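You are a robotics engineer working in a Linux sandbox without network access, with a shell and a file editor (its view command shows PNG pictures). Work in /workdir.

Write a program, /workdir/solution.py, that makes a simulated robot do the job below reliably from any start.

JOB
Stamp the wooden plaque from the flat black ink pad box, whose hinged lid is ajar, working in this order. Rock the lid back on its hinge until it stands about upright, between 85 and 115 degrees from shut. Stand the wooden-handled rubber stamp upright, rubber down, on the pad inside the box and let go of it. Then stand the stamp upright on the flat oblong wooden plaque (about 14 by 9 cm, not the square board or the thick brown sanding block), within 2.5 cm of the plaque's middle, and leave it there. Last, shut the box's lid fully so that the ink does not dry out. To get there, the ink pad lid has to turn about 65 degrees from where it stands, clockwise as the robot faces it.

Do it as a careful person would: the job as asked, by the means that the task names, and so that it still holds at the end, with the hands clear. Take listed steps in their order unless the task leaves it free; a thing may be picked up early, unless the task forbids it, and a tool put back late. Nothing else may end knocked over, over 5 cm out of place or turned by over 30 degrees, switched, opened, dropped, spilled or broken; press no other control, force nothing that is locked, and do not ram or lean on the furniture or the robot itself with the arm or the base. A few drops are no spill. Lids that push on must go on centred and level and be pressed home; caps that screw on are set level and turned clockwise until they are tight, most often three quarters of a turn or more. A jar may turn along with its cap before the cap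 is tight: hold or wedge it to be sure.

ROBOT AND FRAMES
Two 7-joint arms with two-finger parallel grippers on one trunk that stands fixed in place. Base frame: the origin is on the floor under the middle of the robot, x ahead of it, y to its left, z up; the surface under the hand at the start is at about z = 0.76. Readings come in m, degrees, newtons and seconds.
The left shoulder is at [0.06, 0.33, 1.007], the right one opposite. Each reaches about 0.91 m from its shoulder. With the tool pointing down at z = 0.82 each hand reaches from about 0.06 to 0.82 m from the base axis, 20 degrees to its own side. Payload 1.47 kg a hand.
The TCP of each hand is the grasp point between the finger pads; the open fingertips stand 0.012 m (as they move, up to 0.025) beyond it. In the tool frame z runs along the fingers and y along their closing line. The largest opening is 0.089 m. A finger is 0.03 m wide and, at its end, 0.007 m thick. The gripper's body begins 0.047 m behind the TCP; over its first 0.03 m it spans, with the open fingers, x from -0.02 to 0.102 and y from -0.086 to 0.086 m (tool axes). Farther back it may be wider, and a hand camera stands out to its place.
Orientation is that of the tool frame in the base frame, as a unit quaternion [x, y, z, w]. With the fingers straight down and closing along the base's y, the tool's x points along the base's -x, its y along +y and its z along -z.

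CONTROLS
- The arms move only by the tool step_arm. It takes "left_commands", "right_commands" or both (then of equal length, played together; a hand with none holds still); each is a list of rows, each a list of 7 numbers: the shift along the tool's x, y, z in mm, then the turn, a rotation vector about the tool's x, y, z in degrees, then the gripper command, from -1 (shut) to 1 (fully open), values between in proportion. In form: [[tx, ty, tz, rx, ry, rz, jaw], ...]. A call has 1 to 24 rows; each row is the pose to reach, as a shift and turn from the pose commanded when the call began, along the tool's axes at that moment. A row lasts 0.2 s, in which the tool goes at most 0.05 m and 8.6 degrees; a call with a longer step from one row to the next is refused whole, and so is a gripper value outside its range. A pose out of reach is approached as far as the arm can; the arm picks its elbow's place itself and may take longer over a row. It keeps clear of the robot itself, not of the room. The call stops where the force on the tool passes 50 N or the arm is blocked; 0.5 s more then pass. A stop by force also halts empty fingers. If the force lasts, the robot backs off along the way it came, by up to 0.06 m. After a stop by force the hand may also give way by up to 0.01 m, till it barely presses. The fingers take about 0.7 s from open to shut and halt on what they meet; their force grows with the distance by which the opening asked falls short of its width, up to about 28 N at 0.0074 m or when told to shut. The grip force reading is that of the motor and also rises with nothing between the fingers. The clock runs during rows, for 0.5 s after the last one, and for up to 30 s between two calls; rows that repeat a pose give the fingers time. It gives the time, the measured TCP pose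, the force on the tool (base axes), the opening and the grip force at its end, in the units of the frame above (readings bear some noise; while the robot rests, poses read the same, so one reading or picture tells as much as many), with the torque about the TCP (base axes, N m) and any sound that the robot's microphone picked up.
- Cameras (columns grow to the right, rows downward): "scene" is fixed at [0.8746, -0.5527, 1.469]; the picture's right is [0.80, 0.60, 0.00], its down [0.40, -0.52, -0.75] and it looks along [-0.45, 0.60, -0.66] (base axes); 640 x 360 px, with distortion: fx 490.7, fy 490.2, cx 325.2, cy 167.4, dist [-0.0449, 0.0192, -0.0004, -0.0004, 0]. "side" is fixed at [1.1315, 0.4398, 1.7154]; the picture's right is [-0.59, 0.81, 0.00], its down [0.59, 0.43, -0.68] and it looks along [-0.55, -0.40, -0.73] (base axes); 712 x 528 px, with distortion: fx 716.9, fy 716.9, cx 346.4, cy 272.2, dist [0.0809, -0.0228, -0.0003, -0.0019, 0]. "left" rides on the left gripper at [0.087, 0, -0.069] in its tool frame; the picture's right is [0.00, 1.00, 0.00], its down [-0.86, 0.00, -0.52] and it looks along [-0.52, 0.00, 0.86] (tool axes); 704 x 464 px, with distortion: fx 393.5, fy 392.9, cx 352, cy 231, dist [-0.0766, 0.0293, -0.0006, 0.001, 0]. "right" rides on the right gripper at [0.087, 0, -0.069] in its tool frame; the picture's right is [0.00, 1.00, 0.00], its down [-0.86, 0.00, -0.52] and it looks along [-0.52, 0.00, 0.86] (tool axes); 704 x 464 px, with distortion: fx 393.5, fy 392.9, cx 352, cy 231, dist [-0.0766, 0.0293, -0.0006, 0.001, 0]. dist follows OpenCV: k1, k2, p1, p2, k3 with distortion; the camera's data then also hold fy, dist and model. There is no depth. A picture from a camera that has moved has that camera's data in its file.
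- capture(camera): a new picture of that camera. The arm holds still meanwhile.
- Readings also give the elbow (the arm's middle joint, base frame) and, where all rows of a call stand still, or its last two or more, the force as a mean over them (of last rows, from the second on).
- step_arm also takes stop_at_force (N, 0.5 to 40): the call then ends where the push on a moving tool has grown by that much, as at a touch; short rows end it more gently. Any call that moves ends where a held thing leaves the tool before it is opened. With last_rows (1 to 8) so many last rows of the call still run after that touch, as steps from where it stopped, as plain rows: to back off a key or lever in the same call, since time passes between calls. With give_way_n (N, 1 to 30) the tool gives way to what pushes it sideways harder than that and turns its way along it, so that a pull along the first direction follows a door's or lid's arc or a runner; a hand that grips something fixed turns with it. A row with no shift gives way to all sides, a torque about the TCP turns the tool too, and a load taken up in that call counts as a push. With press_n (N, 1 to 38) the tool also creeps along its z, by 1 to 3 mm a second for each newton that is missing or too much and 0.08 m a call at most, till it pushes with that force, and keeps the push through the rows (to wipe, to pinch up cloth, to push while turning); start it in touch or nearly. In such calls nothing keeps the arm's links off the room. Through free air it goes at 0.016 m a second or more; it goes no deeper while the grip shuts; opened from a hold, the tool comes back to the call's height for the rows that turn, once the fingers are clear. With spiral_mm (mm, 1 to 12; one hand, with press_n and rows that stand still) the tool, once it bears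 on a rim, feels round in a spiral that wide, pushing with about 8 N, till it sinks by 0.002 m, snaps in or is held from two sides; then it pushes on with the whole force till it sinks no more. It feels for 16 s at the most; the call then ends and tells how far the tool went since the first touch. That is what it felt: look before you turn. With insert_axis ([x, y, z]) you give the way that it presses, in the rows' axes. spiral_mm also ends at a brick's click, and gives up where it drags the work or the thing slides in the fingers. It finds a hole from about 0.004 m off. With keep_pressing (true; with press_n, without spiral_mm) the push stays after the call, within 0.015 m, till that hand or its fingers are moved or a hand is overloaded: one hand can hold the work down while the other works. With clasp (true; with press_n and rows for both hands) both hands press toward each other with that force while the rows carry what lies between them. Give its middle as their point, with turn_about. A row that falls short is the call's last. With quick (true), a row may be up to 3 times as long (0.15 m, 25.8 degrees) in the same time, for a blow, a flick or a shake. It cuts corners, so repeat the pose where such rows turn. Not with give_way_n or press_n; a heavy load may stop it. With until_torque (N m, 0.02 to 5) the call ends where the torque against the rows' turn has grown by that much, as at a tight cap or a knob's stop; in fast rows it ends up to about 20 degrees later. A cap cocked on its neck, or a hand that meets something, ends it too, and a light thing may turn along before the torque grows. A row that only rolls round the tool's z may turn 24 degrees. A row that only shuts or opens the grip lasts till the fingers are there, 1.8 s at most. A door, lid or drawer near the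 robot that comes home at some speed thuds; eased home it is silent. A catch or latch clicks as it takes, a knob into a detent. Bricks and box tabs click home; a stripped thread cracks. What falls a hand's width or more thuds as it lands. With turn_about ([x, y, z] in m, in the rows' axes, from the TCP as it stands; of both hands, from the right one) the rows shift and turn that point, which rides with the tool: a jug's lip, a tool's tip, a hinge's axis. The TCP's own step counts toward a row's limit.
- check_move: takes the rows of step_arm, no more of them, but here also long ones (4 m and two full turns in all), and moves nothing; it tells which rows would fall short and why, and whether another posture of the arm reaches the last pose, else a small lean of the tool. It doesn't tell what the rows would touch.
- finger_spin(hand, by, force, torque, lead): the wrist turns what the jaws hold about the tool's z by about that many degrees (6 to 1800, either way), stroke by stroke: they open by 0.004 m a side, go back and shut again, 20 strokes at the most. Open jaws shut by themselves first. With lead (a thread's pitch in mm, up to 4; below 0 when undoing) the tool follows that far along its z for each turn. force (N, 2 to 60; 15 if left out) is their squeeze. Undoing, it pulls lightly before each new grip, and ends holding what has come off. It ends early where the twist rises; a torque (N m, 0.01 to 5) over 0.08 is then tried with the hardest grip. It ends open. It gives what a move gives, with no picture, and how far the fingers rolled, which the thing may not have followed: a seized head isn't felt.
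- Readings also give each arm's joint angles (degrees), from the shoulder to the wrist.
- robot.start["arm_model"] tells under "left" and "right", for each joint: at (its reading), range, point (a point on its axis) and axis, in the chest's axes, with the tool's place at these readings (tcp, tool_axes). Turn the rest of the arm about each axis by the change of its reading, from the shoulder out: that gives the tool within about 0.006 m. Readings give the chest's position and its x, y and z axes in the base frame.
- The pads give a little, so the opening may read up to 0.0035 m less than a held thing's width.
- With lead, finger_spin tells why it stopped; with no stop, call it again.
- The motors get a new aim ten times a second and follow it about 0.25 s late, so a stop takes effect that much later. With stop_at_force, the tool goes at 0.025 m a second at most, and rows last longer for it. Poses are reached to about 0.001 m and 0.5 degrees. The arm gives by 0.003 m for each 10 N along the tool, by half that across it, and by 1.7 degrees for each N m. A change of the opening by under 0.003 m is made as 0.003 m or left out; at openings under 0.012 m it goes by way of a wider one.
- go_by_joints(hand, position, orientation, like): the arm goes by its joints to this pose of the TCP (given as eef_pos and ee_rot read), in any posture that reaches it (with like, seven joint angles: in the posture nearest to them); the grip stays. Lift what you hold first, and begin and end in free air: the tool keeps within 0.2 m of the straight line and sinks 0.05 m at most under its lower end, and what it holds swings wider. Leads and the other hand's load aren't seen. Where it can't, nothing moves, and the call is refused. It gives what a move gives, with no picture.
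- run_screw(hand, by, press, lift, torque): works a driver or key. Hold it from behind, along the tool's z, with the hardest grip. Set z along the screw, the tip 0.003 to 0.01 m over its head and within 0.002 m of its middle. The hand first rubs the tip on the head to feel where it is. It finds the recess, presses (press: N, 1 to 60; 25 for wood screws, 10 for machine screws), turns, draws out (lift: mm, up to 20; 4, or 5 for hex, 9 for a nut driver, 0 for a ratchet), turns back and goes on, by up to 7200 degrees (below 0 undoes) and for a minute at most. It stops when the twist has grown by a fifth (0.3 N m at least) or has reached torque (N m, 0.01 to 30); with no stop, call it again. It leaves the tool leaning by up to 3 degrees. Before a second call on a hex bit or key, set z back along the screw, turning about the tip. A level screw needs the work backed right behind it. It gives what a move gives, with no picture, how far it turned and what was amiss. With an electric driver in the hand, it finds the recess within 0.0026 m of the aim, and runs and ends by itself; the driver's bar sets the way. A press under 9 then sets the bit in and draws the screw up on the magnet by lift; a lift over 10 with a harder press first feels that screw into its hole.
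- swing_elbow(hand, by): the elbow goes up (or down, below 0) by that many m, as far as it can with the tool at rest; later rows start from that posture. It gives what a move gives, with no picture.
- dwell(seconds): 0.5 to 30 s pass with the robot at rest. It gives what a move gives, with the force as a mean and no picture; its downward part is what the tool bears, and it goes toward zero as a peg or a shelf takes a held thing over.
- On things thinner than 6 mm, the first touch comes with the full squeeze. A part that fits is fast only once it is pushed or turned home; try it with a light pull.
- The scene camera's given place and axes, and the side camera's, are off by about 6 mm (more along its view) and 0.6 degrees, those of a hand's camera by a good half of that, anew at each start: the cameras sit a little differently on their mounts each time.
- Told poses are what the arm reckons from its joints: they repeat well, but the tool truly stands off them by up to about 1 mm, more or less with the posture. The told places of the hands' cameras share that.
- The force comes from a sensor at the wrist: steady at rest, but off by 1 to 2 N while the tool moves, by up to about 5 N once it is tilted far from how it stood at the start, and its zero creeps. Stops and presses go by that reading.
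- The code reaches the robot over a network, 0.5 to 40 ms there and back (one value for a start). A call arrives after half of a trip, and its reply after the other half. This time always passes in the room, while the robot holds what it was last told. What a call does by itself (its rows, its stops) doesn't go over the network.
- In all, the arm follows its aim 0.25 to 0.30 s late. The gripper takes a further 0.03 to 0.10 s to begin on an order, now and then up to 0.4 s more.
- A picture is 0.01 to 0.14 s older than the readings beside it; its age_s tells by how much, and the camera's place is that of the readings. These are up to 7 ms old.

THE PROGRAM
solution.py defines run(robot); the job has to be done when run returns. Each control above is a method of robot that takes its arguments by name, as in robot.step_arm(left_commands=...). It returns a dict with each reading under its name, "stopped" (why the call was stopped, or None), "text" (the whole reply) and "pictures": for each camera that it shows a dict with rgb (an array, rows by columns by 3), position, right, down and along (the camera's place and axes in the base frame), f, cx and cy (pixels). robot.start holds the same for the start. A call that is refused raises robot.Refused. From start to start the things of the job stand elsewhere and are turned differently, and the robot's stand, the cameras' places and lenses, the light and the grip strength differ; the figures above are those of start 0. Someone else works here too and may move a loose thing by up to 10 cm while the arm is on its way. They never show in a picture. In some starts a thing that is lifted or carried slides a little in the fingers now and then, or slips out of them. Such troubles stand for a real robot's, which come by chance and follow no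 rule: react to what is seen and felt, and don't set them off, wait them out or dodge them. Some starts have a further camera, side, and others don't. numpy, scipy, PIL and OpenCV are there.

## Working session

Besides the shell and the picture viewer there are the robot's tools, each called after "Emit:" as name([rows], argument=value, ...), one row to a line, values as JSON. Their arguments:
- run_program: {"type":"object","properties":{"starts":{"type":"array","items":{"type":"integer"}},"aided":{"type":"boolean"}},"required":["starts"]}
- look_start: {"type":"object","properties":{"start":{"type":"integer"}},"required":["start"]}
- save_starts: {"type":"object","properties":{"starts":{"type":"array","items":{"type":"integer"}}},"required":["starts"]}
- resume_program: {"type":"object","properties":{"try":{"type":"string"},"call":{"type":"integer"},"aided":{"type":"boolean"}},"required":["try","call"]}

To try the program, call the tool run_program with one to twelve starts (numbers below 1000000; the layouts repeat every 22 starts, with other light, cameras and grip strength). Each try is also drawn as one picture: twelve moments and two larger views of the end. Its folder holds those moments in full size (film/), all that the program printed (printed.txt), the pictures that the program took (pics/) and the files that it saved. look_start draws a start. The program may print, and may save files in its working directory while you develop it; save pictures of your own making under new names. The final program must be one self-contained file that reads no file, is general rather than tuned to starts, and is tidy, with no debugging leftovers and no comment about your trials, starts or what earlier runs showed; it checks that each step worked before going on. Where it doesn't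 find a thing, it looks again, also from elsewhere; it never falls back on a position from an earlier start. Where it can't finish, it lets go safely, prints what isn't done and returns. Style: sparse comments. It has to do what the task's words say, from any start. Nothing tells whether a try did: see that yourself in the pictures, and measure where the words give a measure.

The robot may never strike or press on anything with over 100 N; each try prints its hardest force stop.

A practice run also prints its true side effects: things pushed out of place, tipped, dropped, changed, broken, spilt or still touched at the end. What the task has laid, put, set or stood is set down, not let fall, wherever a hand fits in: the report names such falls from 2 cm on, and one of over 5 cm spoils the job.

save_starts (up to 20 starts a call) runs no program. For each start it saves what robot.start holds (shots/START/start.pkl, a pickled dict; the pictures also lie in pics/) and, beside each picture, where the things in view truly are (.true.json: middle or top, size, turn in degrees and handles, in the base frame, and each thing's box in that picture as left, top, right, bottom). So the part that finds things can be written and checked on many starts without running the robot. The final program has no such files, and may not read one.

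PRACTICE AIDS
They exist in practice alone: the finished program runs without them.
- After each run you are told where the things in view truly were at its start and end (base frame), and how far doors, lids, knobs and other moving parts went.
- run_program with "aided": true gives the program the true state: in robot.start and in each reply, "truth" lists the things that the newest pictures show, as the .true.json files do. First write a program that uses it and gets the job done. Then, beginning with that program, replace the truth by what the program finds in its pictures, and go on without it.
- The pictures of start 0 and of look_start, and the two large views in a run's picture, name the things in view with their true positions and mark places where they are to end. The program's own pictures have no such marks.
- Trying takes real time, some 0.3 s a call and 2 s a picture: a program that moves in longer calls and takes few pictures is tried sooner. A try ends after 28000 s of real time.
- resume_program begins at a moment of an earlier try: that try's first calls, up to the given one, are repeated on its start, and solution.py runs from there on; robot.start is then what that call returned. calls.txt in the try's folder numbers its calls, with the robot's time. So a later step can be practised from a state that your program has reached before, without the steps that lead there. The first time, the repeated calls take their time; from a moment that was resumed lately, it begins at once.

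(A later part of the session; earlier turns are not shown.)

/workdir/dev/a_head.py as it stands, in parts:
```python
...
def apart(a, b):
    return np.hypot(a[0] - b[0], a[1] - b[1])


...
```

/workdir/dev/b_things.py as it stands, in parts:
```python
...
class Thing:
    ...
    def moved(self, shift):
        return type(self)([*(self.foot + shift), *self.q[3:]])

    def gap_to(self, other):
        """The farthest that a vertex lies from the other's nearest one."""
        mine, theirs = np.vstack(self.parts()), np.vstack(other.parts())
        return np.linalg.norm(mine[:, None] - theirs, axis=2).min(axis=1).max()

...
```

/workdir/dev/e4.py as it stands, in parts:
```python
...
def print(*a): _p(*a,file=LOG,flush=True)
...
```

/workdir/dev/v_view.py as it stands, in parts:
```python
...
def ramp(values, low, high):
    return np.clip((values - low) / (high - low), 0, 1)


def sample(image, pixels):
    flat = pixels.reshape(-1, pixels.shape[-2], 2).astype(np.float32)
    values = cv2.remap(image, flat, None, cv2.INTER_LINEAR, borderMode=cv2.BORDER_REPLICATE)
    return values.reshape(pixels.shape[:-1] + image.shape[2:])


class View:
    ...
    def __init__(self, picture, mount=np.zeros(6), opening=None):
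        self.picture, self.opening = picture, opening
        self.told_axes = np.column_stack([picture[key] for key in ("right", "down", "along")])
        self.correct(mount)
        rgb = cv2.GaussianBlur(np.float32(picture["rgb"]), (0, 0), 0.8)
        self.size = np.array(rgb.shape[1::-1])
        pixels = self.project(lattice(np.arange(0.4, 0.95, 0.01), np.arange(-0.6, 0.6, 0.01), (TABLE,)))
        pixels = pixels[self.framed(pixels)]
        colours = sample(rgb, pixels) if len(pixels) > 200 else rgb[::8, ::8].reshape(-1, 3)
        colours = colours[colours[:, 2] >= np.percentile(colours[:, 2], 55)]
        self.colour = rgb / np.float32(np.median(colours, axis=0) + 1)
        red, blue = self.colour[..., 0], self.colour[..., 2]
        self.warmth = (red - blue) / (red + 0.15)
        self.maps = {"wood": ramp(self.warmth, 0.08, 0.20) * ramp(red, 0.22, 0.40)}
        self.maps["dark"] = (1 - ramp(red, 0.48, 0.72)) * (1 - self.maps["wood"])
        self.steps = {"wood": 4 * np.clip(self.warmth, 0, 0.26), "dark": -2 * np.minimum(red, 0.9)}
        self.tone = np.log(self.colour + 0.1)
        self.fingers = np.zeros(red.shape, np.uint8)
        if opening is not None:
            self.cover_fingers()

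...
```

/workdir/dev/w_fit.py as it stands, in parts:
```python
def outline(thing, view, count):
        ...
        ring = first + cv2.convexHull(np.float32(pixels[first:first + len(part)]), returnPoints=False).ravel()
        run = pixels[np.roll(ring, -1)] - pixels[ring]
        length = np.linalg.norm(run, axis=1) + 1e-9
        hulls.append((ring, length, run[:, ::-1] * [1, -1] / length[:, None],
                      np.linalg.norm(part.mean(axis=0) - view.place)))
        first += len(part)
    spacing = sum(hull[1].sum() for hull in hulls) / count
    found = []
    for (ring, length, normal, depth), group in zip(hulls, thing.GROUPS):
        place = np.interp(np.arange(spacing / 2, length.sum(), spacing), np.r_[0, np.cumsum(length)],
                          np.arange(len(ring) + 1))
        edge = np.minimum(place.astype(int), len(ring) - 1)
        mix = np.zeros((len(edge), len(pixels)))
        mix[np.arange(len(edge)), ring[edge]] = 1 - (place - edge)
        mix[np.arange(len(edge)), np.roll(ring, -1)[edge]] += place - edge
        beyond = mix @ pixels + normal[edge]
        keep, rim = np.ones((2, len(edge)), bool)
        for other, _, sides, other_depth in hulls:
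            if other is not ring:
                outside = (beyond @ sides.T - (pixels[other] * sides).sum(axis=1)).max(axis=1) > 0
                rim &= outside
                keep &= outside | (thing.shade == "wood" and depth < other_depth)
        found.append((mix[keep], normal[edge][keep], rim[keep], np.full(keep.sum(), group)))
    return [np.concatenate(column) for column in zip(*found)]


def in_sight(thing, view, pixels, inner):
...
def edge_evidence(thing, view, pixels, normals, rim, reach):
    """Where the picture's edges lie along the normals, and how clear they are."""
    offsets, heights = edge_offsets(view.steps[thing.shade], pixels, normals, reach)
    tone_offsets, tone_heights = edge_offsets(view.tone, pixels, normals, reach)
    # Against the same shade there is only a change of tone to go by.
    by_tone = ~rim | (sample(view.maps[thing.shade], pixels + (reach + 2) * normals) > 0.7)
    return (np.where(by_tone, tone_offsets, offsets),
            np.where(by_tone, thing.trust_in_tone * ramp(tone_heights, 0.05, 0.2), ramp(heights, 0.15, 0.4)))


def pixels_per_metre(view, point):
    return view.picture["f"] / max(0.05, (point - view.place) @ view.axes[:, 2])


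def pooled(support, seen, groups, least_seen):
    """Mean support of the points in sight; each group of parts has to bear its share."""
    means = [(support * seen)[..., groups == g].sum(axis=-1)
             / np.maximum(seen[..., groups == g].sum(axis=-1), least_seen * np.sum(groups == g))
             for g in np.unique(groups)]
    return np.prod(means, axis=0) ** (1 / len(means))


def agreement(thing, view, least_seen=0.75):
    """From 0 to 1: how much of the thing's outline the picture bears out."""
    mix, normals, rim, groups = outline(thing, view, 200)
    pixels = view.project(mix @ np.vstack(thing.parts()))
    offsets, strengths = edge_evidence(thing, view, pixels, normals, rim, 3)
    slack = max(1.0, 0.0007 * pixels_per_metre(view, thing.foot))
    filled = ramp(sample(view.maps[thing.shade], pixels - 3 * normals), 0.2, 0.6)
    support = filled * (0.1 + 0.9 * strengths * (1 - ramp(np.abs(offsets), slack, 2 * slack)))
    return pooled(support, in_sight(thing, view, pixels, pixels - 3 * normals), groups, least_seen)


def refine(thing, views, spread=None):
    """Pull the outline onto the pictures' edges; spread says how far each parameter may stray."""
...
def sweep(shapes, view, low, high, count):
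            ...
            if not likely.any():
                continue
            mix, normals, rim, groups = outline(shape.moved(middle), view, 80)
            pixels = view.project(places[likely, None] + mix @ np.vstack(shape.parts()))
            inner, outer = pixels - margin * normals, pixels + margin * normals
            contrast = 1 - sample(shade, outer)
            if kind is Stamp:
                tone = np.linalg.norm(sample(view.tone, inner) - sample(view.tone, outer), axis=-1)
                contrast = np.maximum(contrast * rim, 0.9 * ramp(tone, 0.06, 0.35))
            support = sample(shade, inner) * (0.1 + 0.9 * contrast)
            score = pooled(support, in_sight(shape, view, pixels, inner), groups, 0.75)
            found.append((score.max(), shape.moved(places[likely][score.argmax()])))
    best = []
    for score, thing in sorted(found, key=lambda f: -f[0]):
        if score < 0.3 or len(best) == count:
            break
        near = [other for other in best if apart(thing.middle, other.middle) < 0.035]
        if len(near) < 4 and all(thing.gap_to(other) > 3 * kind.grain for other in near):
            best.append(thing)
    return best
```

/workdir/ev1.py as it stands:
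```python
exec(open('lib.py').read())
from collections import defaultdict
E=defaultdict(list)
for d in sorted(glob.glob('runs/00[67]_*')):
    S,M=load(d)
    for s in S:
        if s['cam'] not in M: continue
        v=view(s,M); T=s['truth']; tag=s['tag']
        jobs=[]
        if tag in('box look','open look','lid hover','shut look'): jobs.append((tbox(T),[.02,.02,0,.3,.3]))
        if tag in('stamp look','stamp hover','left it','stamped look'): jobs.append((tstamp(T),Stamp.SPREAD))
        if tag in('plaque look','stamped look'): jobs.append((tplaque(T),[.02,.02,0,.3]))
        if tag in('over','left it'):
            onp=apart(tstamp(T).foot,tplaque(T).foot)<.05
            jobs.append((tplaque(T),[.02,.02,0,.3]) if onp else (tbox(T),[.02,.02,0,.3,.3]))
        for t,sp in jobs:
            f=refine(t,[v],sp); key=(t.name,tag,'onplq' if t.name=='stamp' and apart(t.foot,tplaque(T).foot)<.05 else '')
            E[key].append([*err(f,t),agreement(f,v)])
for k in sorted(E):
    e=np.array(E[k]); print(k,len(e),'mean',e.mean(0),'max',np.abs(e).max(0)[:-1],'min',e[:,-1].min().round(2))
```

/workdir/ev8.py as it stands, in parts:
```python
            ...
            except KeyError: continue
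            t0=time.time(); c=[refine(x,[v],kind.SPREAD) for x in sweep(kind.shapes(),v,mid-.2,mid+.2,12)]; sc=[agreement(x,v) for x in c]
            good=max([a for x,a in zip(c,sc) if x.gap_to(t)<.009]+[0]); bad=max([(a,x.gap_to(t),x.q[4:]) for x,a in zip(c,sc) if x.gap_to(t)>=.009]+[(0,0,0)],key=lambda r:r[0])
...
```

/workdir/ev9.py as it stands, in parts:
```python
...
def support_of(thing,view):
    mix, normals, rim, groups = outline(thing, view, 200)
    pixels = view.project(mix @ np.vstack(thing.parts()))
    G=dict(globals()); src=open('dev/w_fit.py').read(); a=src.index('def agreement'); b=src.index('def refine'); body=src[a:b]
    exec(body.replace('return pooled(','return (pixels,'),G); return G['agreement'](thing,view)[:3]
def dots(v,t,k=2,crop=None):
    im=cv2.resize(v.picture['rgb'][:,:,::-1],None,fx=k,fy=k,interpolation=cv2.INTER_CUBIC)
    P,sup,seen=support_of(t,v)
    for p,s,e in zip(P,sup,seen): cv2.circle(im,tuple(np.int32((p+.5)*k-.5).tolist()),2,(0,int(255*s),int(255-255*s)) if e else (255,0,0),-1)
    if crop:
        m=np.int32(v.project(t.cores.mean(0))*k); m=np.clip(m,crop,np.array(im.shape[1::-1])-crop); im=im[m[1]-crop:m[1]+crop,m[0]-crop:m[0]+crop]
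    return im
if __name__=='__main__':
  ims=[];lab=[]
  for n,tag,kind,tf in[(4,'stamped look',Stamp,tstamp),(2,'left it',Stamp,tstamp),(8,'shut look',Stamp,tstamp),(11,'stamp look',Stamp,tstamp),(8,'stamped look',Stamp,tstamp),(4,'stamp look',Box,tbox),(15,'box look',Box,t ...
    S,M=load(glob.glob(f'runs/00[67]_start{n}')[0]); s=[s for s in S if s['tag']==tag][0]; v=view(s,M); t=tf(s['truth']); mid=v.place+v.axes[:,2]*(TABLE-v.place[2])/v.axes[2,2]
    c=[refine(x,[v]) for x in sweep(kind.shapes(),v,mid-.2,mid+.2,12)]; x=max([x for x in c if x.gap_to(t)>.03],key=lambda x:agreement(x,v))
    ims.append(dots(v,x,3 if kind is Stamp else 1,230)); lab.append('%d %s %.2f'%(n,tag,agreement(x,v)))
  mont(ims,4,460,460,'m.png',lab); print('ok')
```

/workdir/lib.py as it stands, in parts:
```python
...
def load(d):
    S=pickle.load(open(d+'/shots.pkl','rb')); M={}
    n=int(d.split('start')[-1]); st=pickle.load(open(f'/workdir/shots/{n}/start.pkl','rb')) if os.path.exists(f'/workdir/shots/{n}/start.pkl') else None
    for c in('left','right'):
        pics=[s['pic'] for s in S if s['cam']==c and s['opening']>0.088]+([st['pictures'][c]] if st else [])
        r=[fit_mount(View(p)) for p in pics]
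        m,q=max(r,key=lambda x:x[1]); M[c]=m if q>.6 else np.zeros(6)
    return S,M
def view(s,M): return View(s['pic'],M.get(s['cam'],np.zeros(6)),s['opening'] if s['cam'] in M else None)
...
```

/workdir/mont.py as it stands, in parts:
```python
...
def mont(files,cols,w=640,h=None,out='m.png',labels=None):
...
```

View /workdir/m.png

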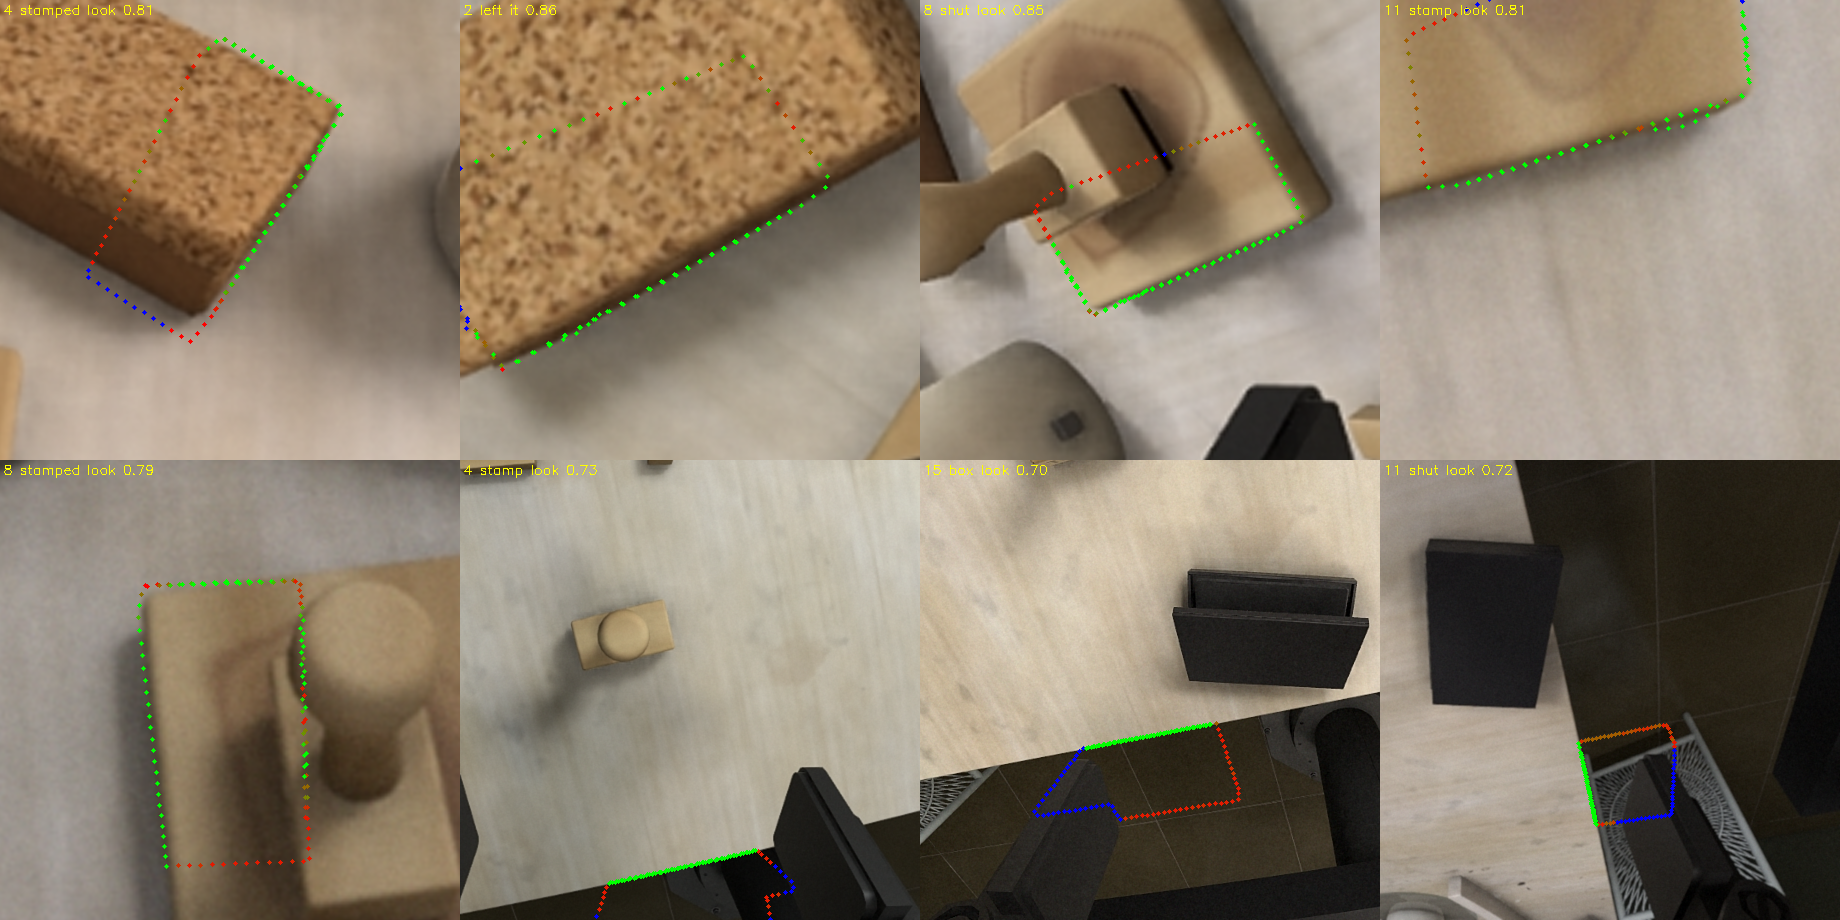

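```bash
cd /workdir; python - <<'E'
s=open('/workdir/dev/w_fit.py').read()
a=s.index("    for (ring, length, normal, depth), group in"); b=s.index("        place = np.interp")
s=s[:a]+"    for index, (ring, length, normal, depth) in enumerate(hulls):\n"+s[b:]
a=s.index("        beyond = mix @ pixels"); b=s.index("    return [np.concatenate(column)")
s=s[:a]+'''        keep, rim = np.ones((2, len(edge)), bool)
        for k, (other, _, sides, other_depth) in enumerate(hulls):
            if k != index:
                # Of two edges that coincide, the earlier part's counts.
                out = (mix @ pixels @ sides.T - (pixels[other] * sides).sum(axis=1)).max(axis=1)
                outside = out > (1 if k < index else -1)
                rim &= outside
                keep &= outside | (out < -1) & (thing.shade == "wood" and depth < other_depth)
        found.append((mix[keep], normal[edge][keep], rim[keep], np.full(keep.sum(), thing.GROUPS[index])))
'''+s[b:]
a=s.index("def pooled"); b=s.index("def agreement")
s=s[:a]+'''def pooled(thing, support, seen, groups, least_seen):
    """Mean support of the points in sight; each group of parts has to bear its share."""
    means = [(support * seen)[..., groups == g].sum(axis=-1)
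             / np.maximum(seen[..., groups == g].sum(axis=-1), least_seen * max(np.sum(groups == g), len(groups) / 6))
             for g in set(thing.GROUPS)]
    return np.prod(means, axis=0) ** (1 / len(means))


'''+s[b:]
s=s.replace("return pooled(support,","return pooled(thing, support,").replace("score = pooled(support,","score = pooled(shape, support,")
s=s.replace("    # Against the same shade","    tone_heights -= 1.5 * sample(view.roughness, pixels)\n    # Against the same shade")
s=s.replace("thing.trust_in_tone * ramp(tone_heights, 0.05, 0.2)","thing.trust_in_tone * ramp(tone_heights, 0.02, 0.14)")
s=s.replace("contrast = np.maximum(contrast * rim, 0.9 * ramp(tone, 0.06, 0.35))","contrast = np.maximum(contrast * rim, ramp(tone - 2 * sample(view.roughness, pixels), 0.02, 0.25))")
open('/workdir/dev/w_fit.py','w').write(s)
s=open('/workdir/dev/v_view.py').read()
s=s.replace("        self.fingers = np.zeros(red.shape","""        grain = np.linalg.norm(self.tone - np.roll(self.tone, (2, 2), (0, 1)), axis=2)
        self.roughness = np.float32(cv2.medianBlur(np.uint8(255 * np.minimum(grain, 1)), 31)) / 255
        self.fingers = np.zeros(red.shape""")
open('/workdir/dev/v_view.py','w').write(s)
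E
export OMP_NUM_THREADS=1; (python ev8.py 0 > a.txt & python ev8.py 1 > b.txt; wait); cat a.txt b.txt | sed 's/ink pad //; s/start//';  python ev1.py | sed 's/mean.*\( 0\.[0-9 ]*\]\) max/\1/'
```

```text
4 box look box ref 0.84 good 0.84 bad 0.61 gap 0.030 [0.85]
4 left it box ref 0.66 good 0.66 bad 0.62 gap 0.009 [0.04]
4 plaque look box ref 0.63 good 0.63 bad 0.80 gap 0.010 [-0.29]
13 box look box ref 0.91 good 0.91 bad 0.61 gap 0.027 [0.99]
13 open look box ref 0.96 good 0.96 bad 0.79 gap 0.070 [1.38]
13 left it box ref 0.76 good 0.76 bad 0.67 gap 0.053 [1.12]
13 stamped look stamp ref 0.76 good 0.00 bad 0.62 gap 0.010 [-0.   -0.01]
2 open look box ref 0.98 good 0.98 bad 0.65 gap 0.032 [0.83]
5 open look box ref 0.84 good 0.84 bad 0.76 gap 0.066 [1.33]
5 left it box ref 0.78 good 0.78 bad 0.74 gap 0.054 [1.18]
5 left it stamp ref 0.72 good 0.60 bad 0.54 gap 0.159 [0.06 1.99]
5 stamped look box ref 0.65 good 0.00 bad 0.53 gap 0.017 [-0.08]
8 open look box ref 0.88 good 0.88 bad 0.82 gap 0.071 [1.39]
8 left it box ref 0.78 good 0.78 bad 0.72 gap 0.010 [-0.21]
8 stamped look stamp ref 0.73 good 0.00 bad 0.56 gap 0.018 [-0.    0.02]
box 1.5335937096522405 3.164386034011841
plaque 0.10864038345141289 0.29279351234436035
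stamp 1.3178449777456431 2.4620933532714844
11 open look box ref 0.87 good 0.87 bad 0.80 gap 0.071 [1.38]
11 stamped look stamp ref 0.65 good 0.65 bad 0.61 gap 0.016 [-0.03 -0.01]
15 open look box ref 0.64 good 0.63 bad 0.70 gap 0.015 [0.12]
3 open look box ref 1.00 good 1.00 bad 0.76 gap 0.067 [1.34]
6 box look plaque ref 0.00 good 0.00 bad 0.62 gap 0.646 []
6 open look box ref 0.88 good 0.88 bad 0.69 gap 0.071 [1.4]
box 1.9028330147266388 5.001435279846191
plaque 0.10912063717842102 0.26983213424682617
stamp 1.2484926581382751 2.374979019165039
('ink pad box', 'box look', '') 9  0.86] [2.61 2.51 0.   0.49 0.95] min 0.75
('ink pad box', 'left it', '') 9  0.71] [2.8  3.85 0.   0.34 1.78] min 0.56
('ink pad box', 'lid hover', '') 17  0.82] [2.61 3.47 0.   0.44 1.43] min 0.57
('ink pad box', 'open look', '') 9  0.88] [2.81 2.77 0.   0.55 0.51] min 0.64
('ink pad box', 'over', '') 11  0.54] [2.85 2.75 0.   0.37 2.51] min 0.0
('ink pad box', 'shut look', '') 8  0.84] [1.57 3.42 0.   0.38 1.42] min 0.75
('plaque', 'left it', '') 9  0.95] [1.77 2.44 0.   0.31] min 0.87
('plaque', 'over', '') 9  0.86] [1.88 1.88 0.   0.26] min 0.68
('plaque', 'plaque look', '') 9  0.97] [2.12 2.41 0.   0.22] min 0.96
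('plaque', 'stamped look', '') 9  0.94] [2.27 1.7  0.   0.18] min 0.79
('stamp', 'left it', '') 9  0.83] [1.99 2.33 5.62 0.55 1.47 0.95] min 0.7
('stamp', 'left it', 'onplq') 9  0.71] [2.56 1.61 4.23 0.85 1.17 1.41] min 0.64
('stamp', 'stamp hover', '') 20  0.84] [2.06 2.21 5.49 0.84 1.22 1.09] min 0.73
('stamp', 'stamp look', '') 9  0.87] [1.81 1.73 3.01 0.23 2.65 1.  ] min 0.8
('stamp', 'stamped look', 'onplq') 9  0.73] [2.67 1.43 2.72 1.07 1.47 0.82] min 0.64
```

```bash
cd /workdir; sed -i "s/return (pixels,'/return (pixels,'/; s/exec(body.replace('return pooled(','return (pixels,'),G)/exec(body.replace('return pooled(thing,','return (pixels,'),G)/" ev9.py; cat > ev10.py <<'E'
src=open('ev9.py').read(); exec(src[:src.index("if __name__")])
ims=[];lab=[]
for n,tag,tf in[(4,'box look',tbox),(15,'box look',tbox),(8,'box look',tbox),(15,'shut look',tbox),(15,'open look',tbox),(13,'stamped look',tstamp),(11,'stamped look',tstamp),(8,'stamped look',tstamp)]:
    S,M=load(glob.glob(f'runs/00[67]_start{n}')[0]); s=[s for s in S if s['tag']==tag][0]; v=view(s,M); x=refine(tf(s['truth']),[v])
    ims.append(dots(v,x,3 if tf is tstamp else 2,230)); lab.append('%d %s %.2f'%(n,tag,agreement(x,v)))
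mont(ims,4,460,460,'m.png',lab); print('ok')
E
python ev10.py
```

```text
ok
```

View /workdir/m.png

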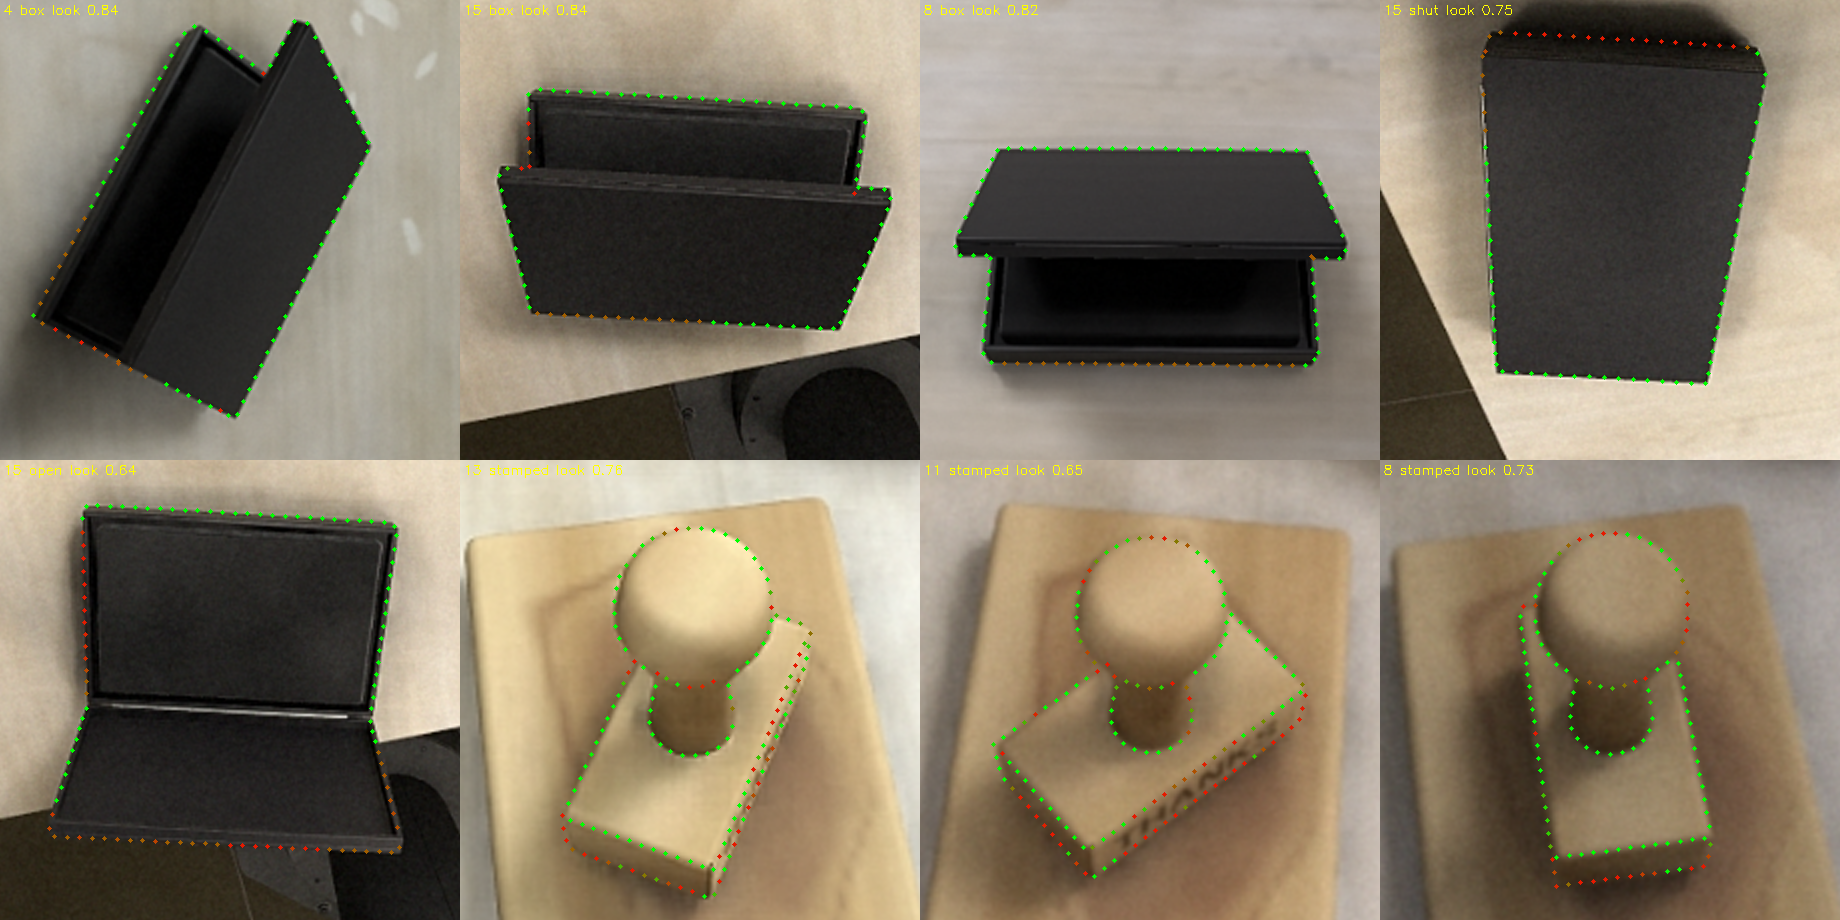

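```bash
cd /workdir; python - <<'E'
s=open('/workdir/dev/w_fit.py').read()
a=s.index("    tone_heights -= 1.5"); b=s.index("def pixels_per_metre")
s=s[:a]+'''    clear = ramp(heights, 0.15, 0.4)
    tone_clear = thing.trust_in_tone * ramp(tone_heights - 1.5 * sample(view.roughness, pixels), 0.02, 0.14)
    # Against the same shade there is only a change of tone to go by.
    alike = sample(view.maps[thing.shade], pixels + (reach + 2) * normals) > 0.7
    by_tone = ~rim | alike & (tone_clear >= clear)
    return np.where(by_tone, tone_offsets, offsets), np.where(by_tone, tone_clear, clear)


'''+s[b:]
a=s.index("            found.append((score.max()")
s=s[:a]+'''            found += [(score[i], shape, places[likely][i]) for i in np.argsort(-score)[:10] if score[i] > 0.3]
    best = []
    for _, shape, place in sorted(found, key=lambda f: -f[0])[:1500]:
        near = [other for other in best if apart(place + shape.middle, other.middle) < 0.035]
        if len(near) < count / 3 and len(best) < count:
            thing = shape.moved(place)
            if all(thing.gap_to(other) > 2 * kind.grain for other in near):
                best.append(thing)
    return best


'''
open('/workdir/dev/w_fit.py','w').write(s)
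E
sed -i 's/mid+.2,12)/mid+.2,36)/' ev8.py
export OMP_NUM_THREADS=1; (python ev8.py 0 > a.txt & python ev8.py 1 > b.txt; wait); cat a.txt b.txt | sed 's/ink pad //; s/start//' | awk '$0~/good 0.00/ || $0!~/ box /|| $0~/look/' | grep -v "^.* box .*bad 0.6";  python ev1.py | sed 's/mean.*\( 0\.[0-9 ]*\]\) max/\1/'
```

```text
4 box look box ref 0.94 good 0.94 bad 0.70 gap 0.029 [1.02]
4 plaque look box ref 0.63 good 0.87 bad 0.90 gap 0.012 [-0.31]
4 stamped look box ref 0.40 good 0.00 bad 0.72 gap 0.015 [-0.35]
4 stamped look stamp ref 0.71 good 0.72 bad 0.60 gap 0.012 [-0.02 -0.01]
13 open look box ref 1.00 good 1.00 bad 0.71 gap 0.075 [1.45]
13 left it plaque ref 0.97 good 0.97 bad 0.63 gap 0.016 []
13 stamped look stamp ref 0.76 good 0.75 bad 0.62 gap 0.010 [-0.   -0.01]
13 shut look box ref 1.00 good 1.00 bad 0.77 gap 0.021 [0.29]
2 box look box ref 0.99 good 0.99 bad 0.73 gap 0.010 [0.1]
2 left it plaque ref 0.96 good 0.96 bad 0.62 gap 0.017 []
2 stamped look stamp ref 0.75 good 0.75 bad 0.61 gap 0.037 [-0.17  2.01]
5 box look box ref 0.98 good 0.98 bad 0.73 gap 0.010 [0.08]
5 open look box ref 1.00 good 1.00 bad 0.99 gap 0.073 [1.44]
5 stamped look box ref 0.70 good 0.00 bad 0.58 gap 0.017 [-0.16]
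8 box look box ref 0.99 good 0.99 bad 0.72 gap 0.009 [0.07]
8 open look box ref 1.00 good 1.00 bad 0.98 gap 0.074 [1.44]
8 stamped look stamp ref 0.73 good 0.73 bad 0.63 gap 0.011 [-0.01  0.03]
box 1.825142530294565 3.8218789100646973
plaque 0.17090964928651467 0.6746785640716553
stamp 1.8459866719368176 3.376112222671509
11 open look box ref 0.95 good 0.95 bad 1.00 gap 0.075 [1.44]
11 stamped look stamp ref 0.65 good 0.65 bad 0.61 gap 0.016 [-0.03 -0.01]
15 open look box ref 0.69 good 0.86 bad 0.71 gap 0.014 [0.11]
15 stamped look stamp ref 0.78 good 0.78 bad 0.63 gap 0.018 [ 0.02 -0.  ]
3 box look box ref 0.99 good 0.99 bad 0.72 gap 0.009 [0.07]
3 open look box ref 1.00 good 1.00 bad 0.99 gap 0.073 [1.45]
6 open look box ref 0.93 good 0.97 bad 0.88 gap 0.074 [1.46]
6 left it plaque ref 0.97 good 0.97 bad 0.60 gap 0.014 []
6 shut look box ref 0.93 good 0.93 bad 0.75 gap 0.017 [0.23]
box 2.1778108924627304 5.909662485122681
plaque 0.16258448362350464 0.6105620861053467
stamp 1.671791858971119 3.5329012870788574
('ink pad box', 'box look', '') 9  0.97] [2.65 2.51 0.   0.49 0.88] min 0.92
('ink pad box', 'left it', '') 9  0.79] [2.66 3.84 0.   0.34 1.79] min 0.66
('ink pad box', 'lid hover', '') 17  0.86] [2.58 3.47 0.   0.44 1.46] min 0.62
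('ink pad box', 'open look', '') 9  0.94] [2.9  2.72 0.   0.44 0.51] min 0.69
('ink pad box', 'over', '') 11  0.61] [3.   2.63 0.   0.32 2.51] min 0.0
('ink pad box', 'shut look', '') 8  0.92] [1.63 3.04 0.   0.37 1.8 ] min 0.79
('plaque', 'left it', '') 9  0.95] [1.77 2.44 0.   0.31] min 0.87
('plaque', 'over', '') 9  0.86] [1.88 1.88 0.   0.26] min 0.68
('plaque', 'plaque look', '') 9  0.97] [2.12 2.41 0.   0.22] min 0.96
('plaque', 'stamped look', '') 9  0.94] [2.27 1.7  0.   0.18] min 0.79
('stamp', 'left it', '') 9  0.83] [1.99 2.33 5.62 0.55 1.47 0.95] min 0.7
('stamp', 'left it', 'onplq') 9  0.71] [2.56 1.61 4.23 0.85 1.17 1.41] min 0.64
('stamp', 'stamp hover', '') 20  0.84] [2.06 2.21 5.49 0.84 1.22 1.09] min 0.73
('stamp', 'stamp look', '') 9  0.87] [1.81 1.73 3.01 0.23 2.65 1.  ] min 0.8
('stamp', 'stamped look', 'onplq') 9  0.73] [2.67 1.43 2.72 1.07 1.47 0.82] min 0.64
```

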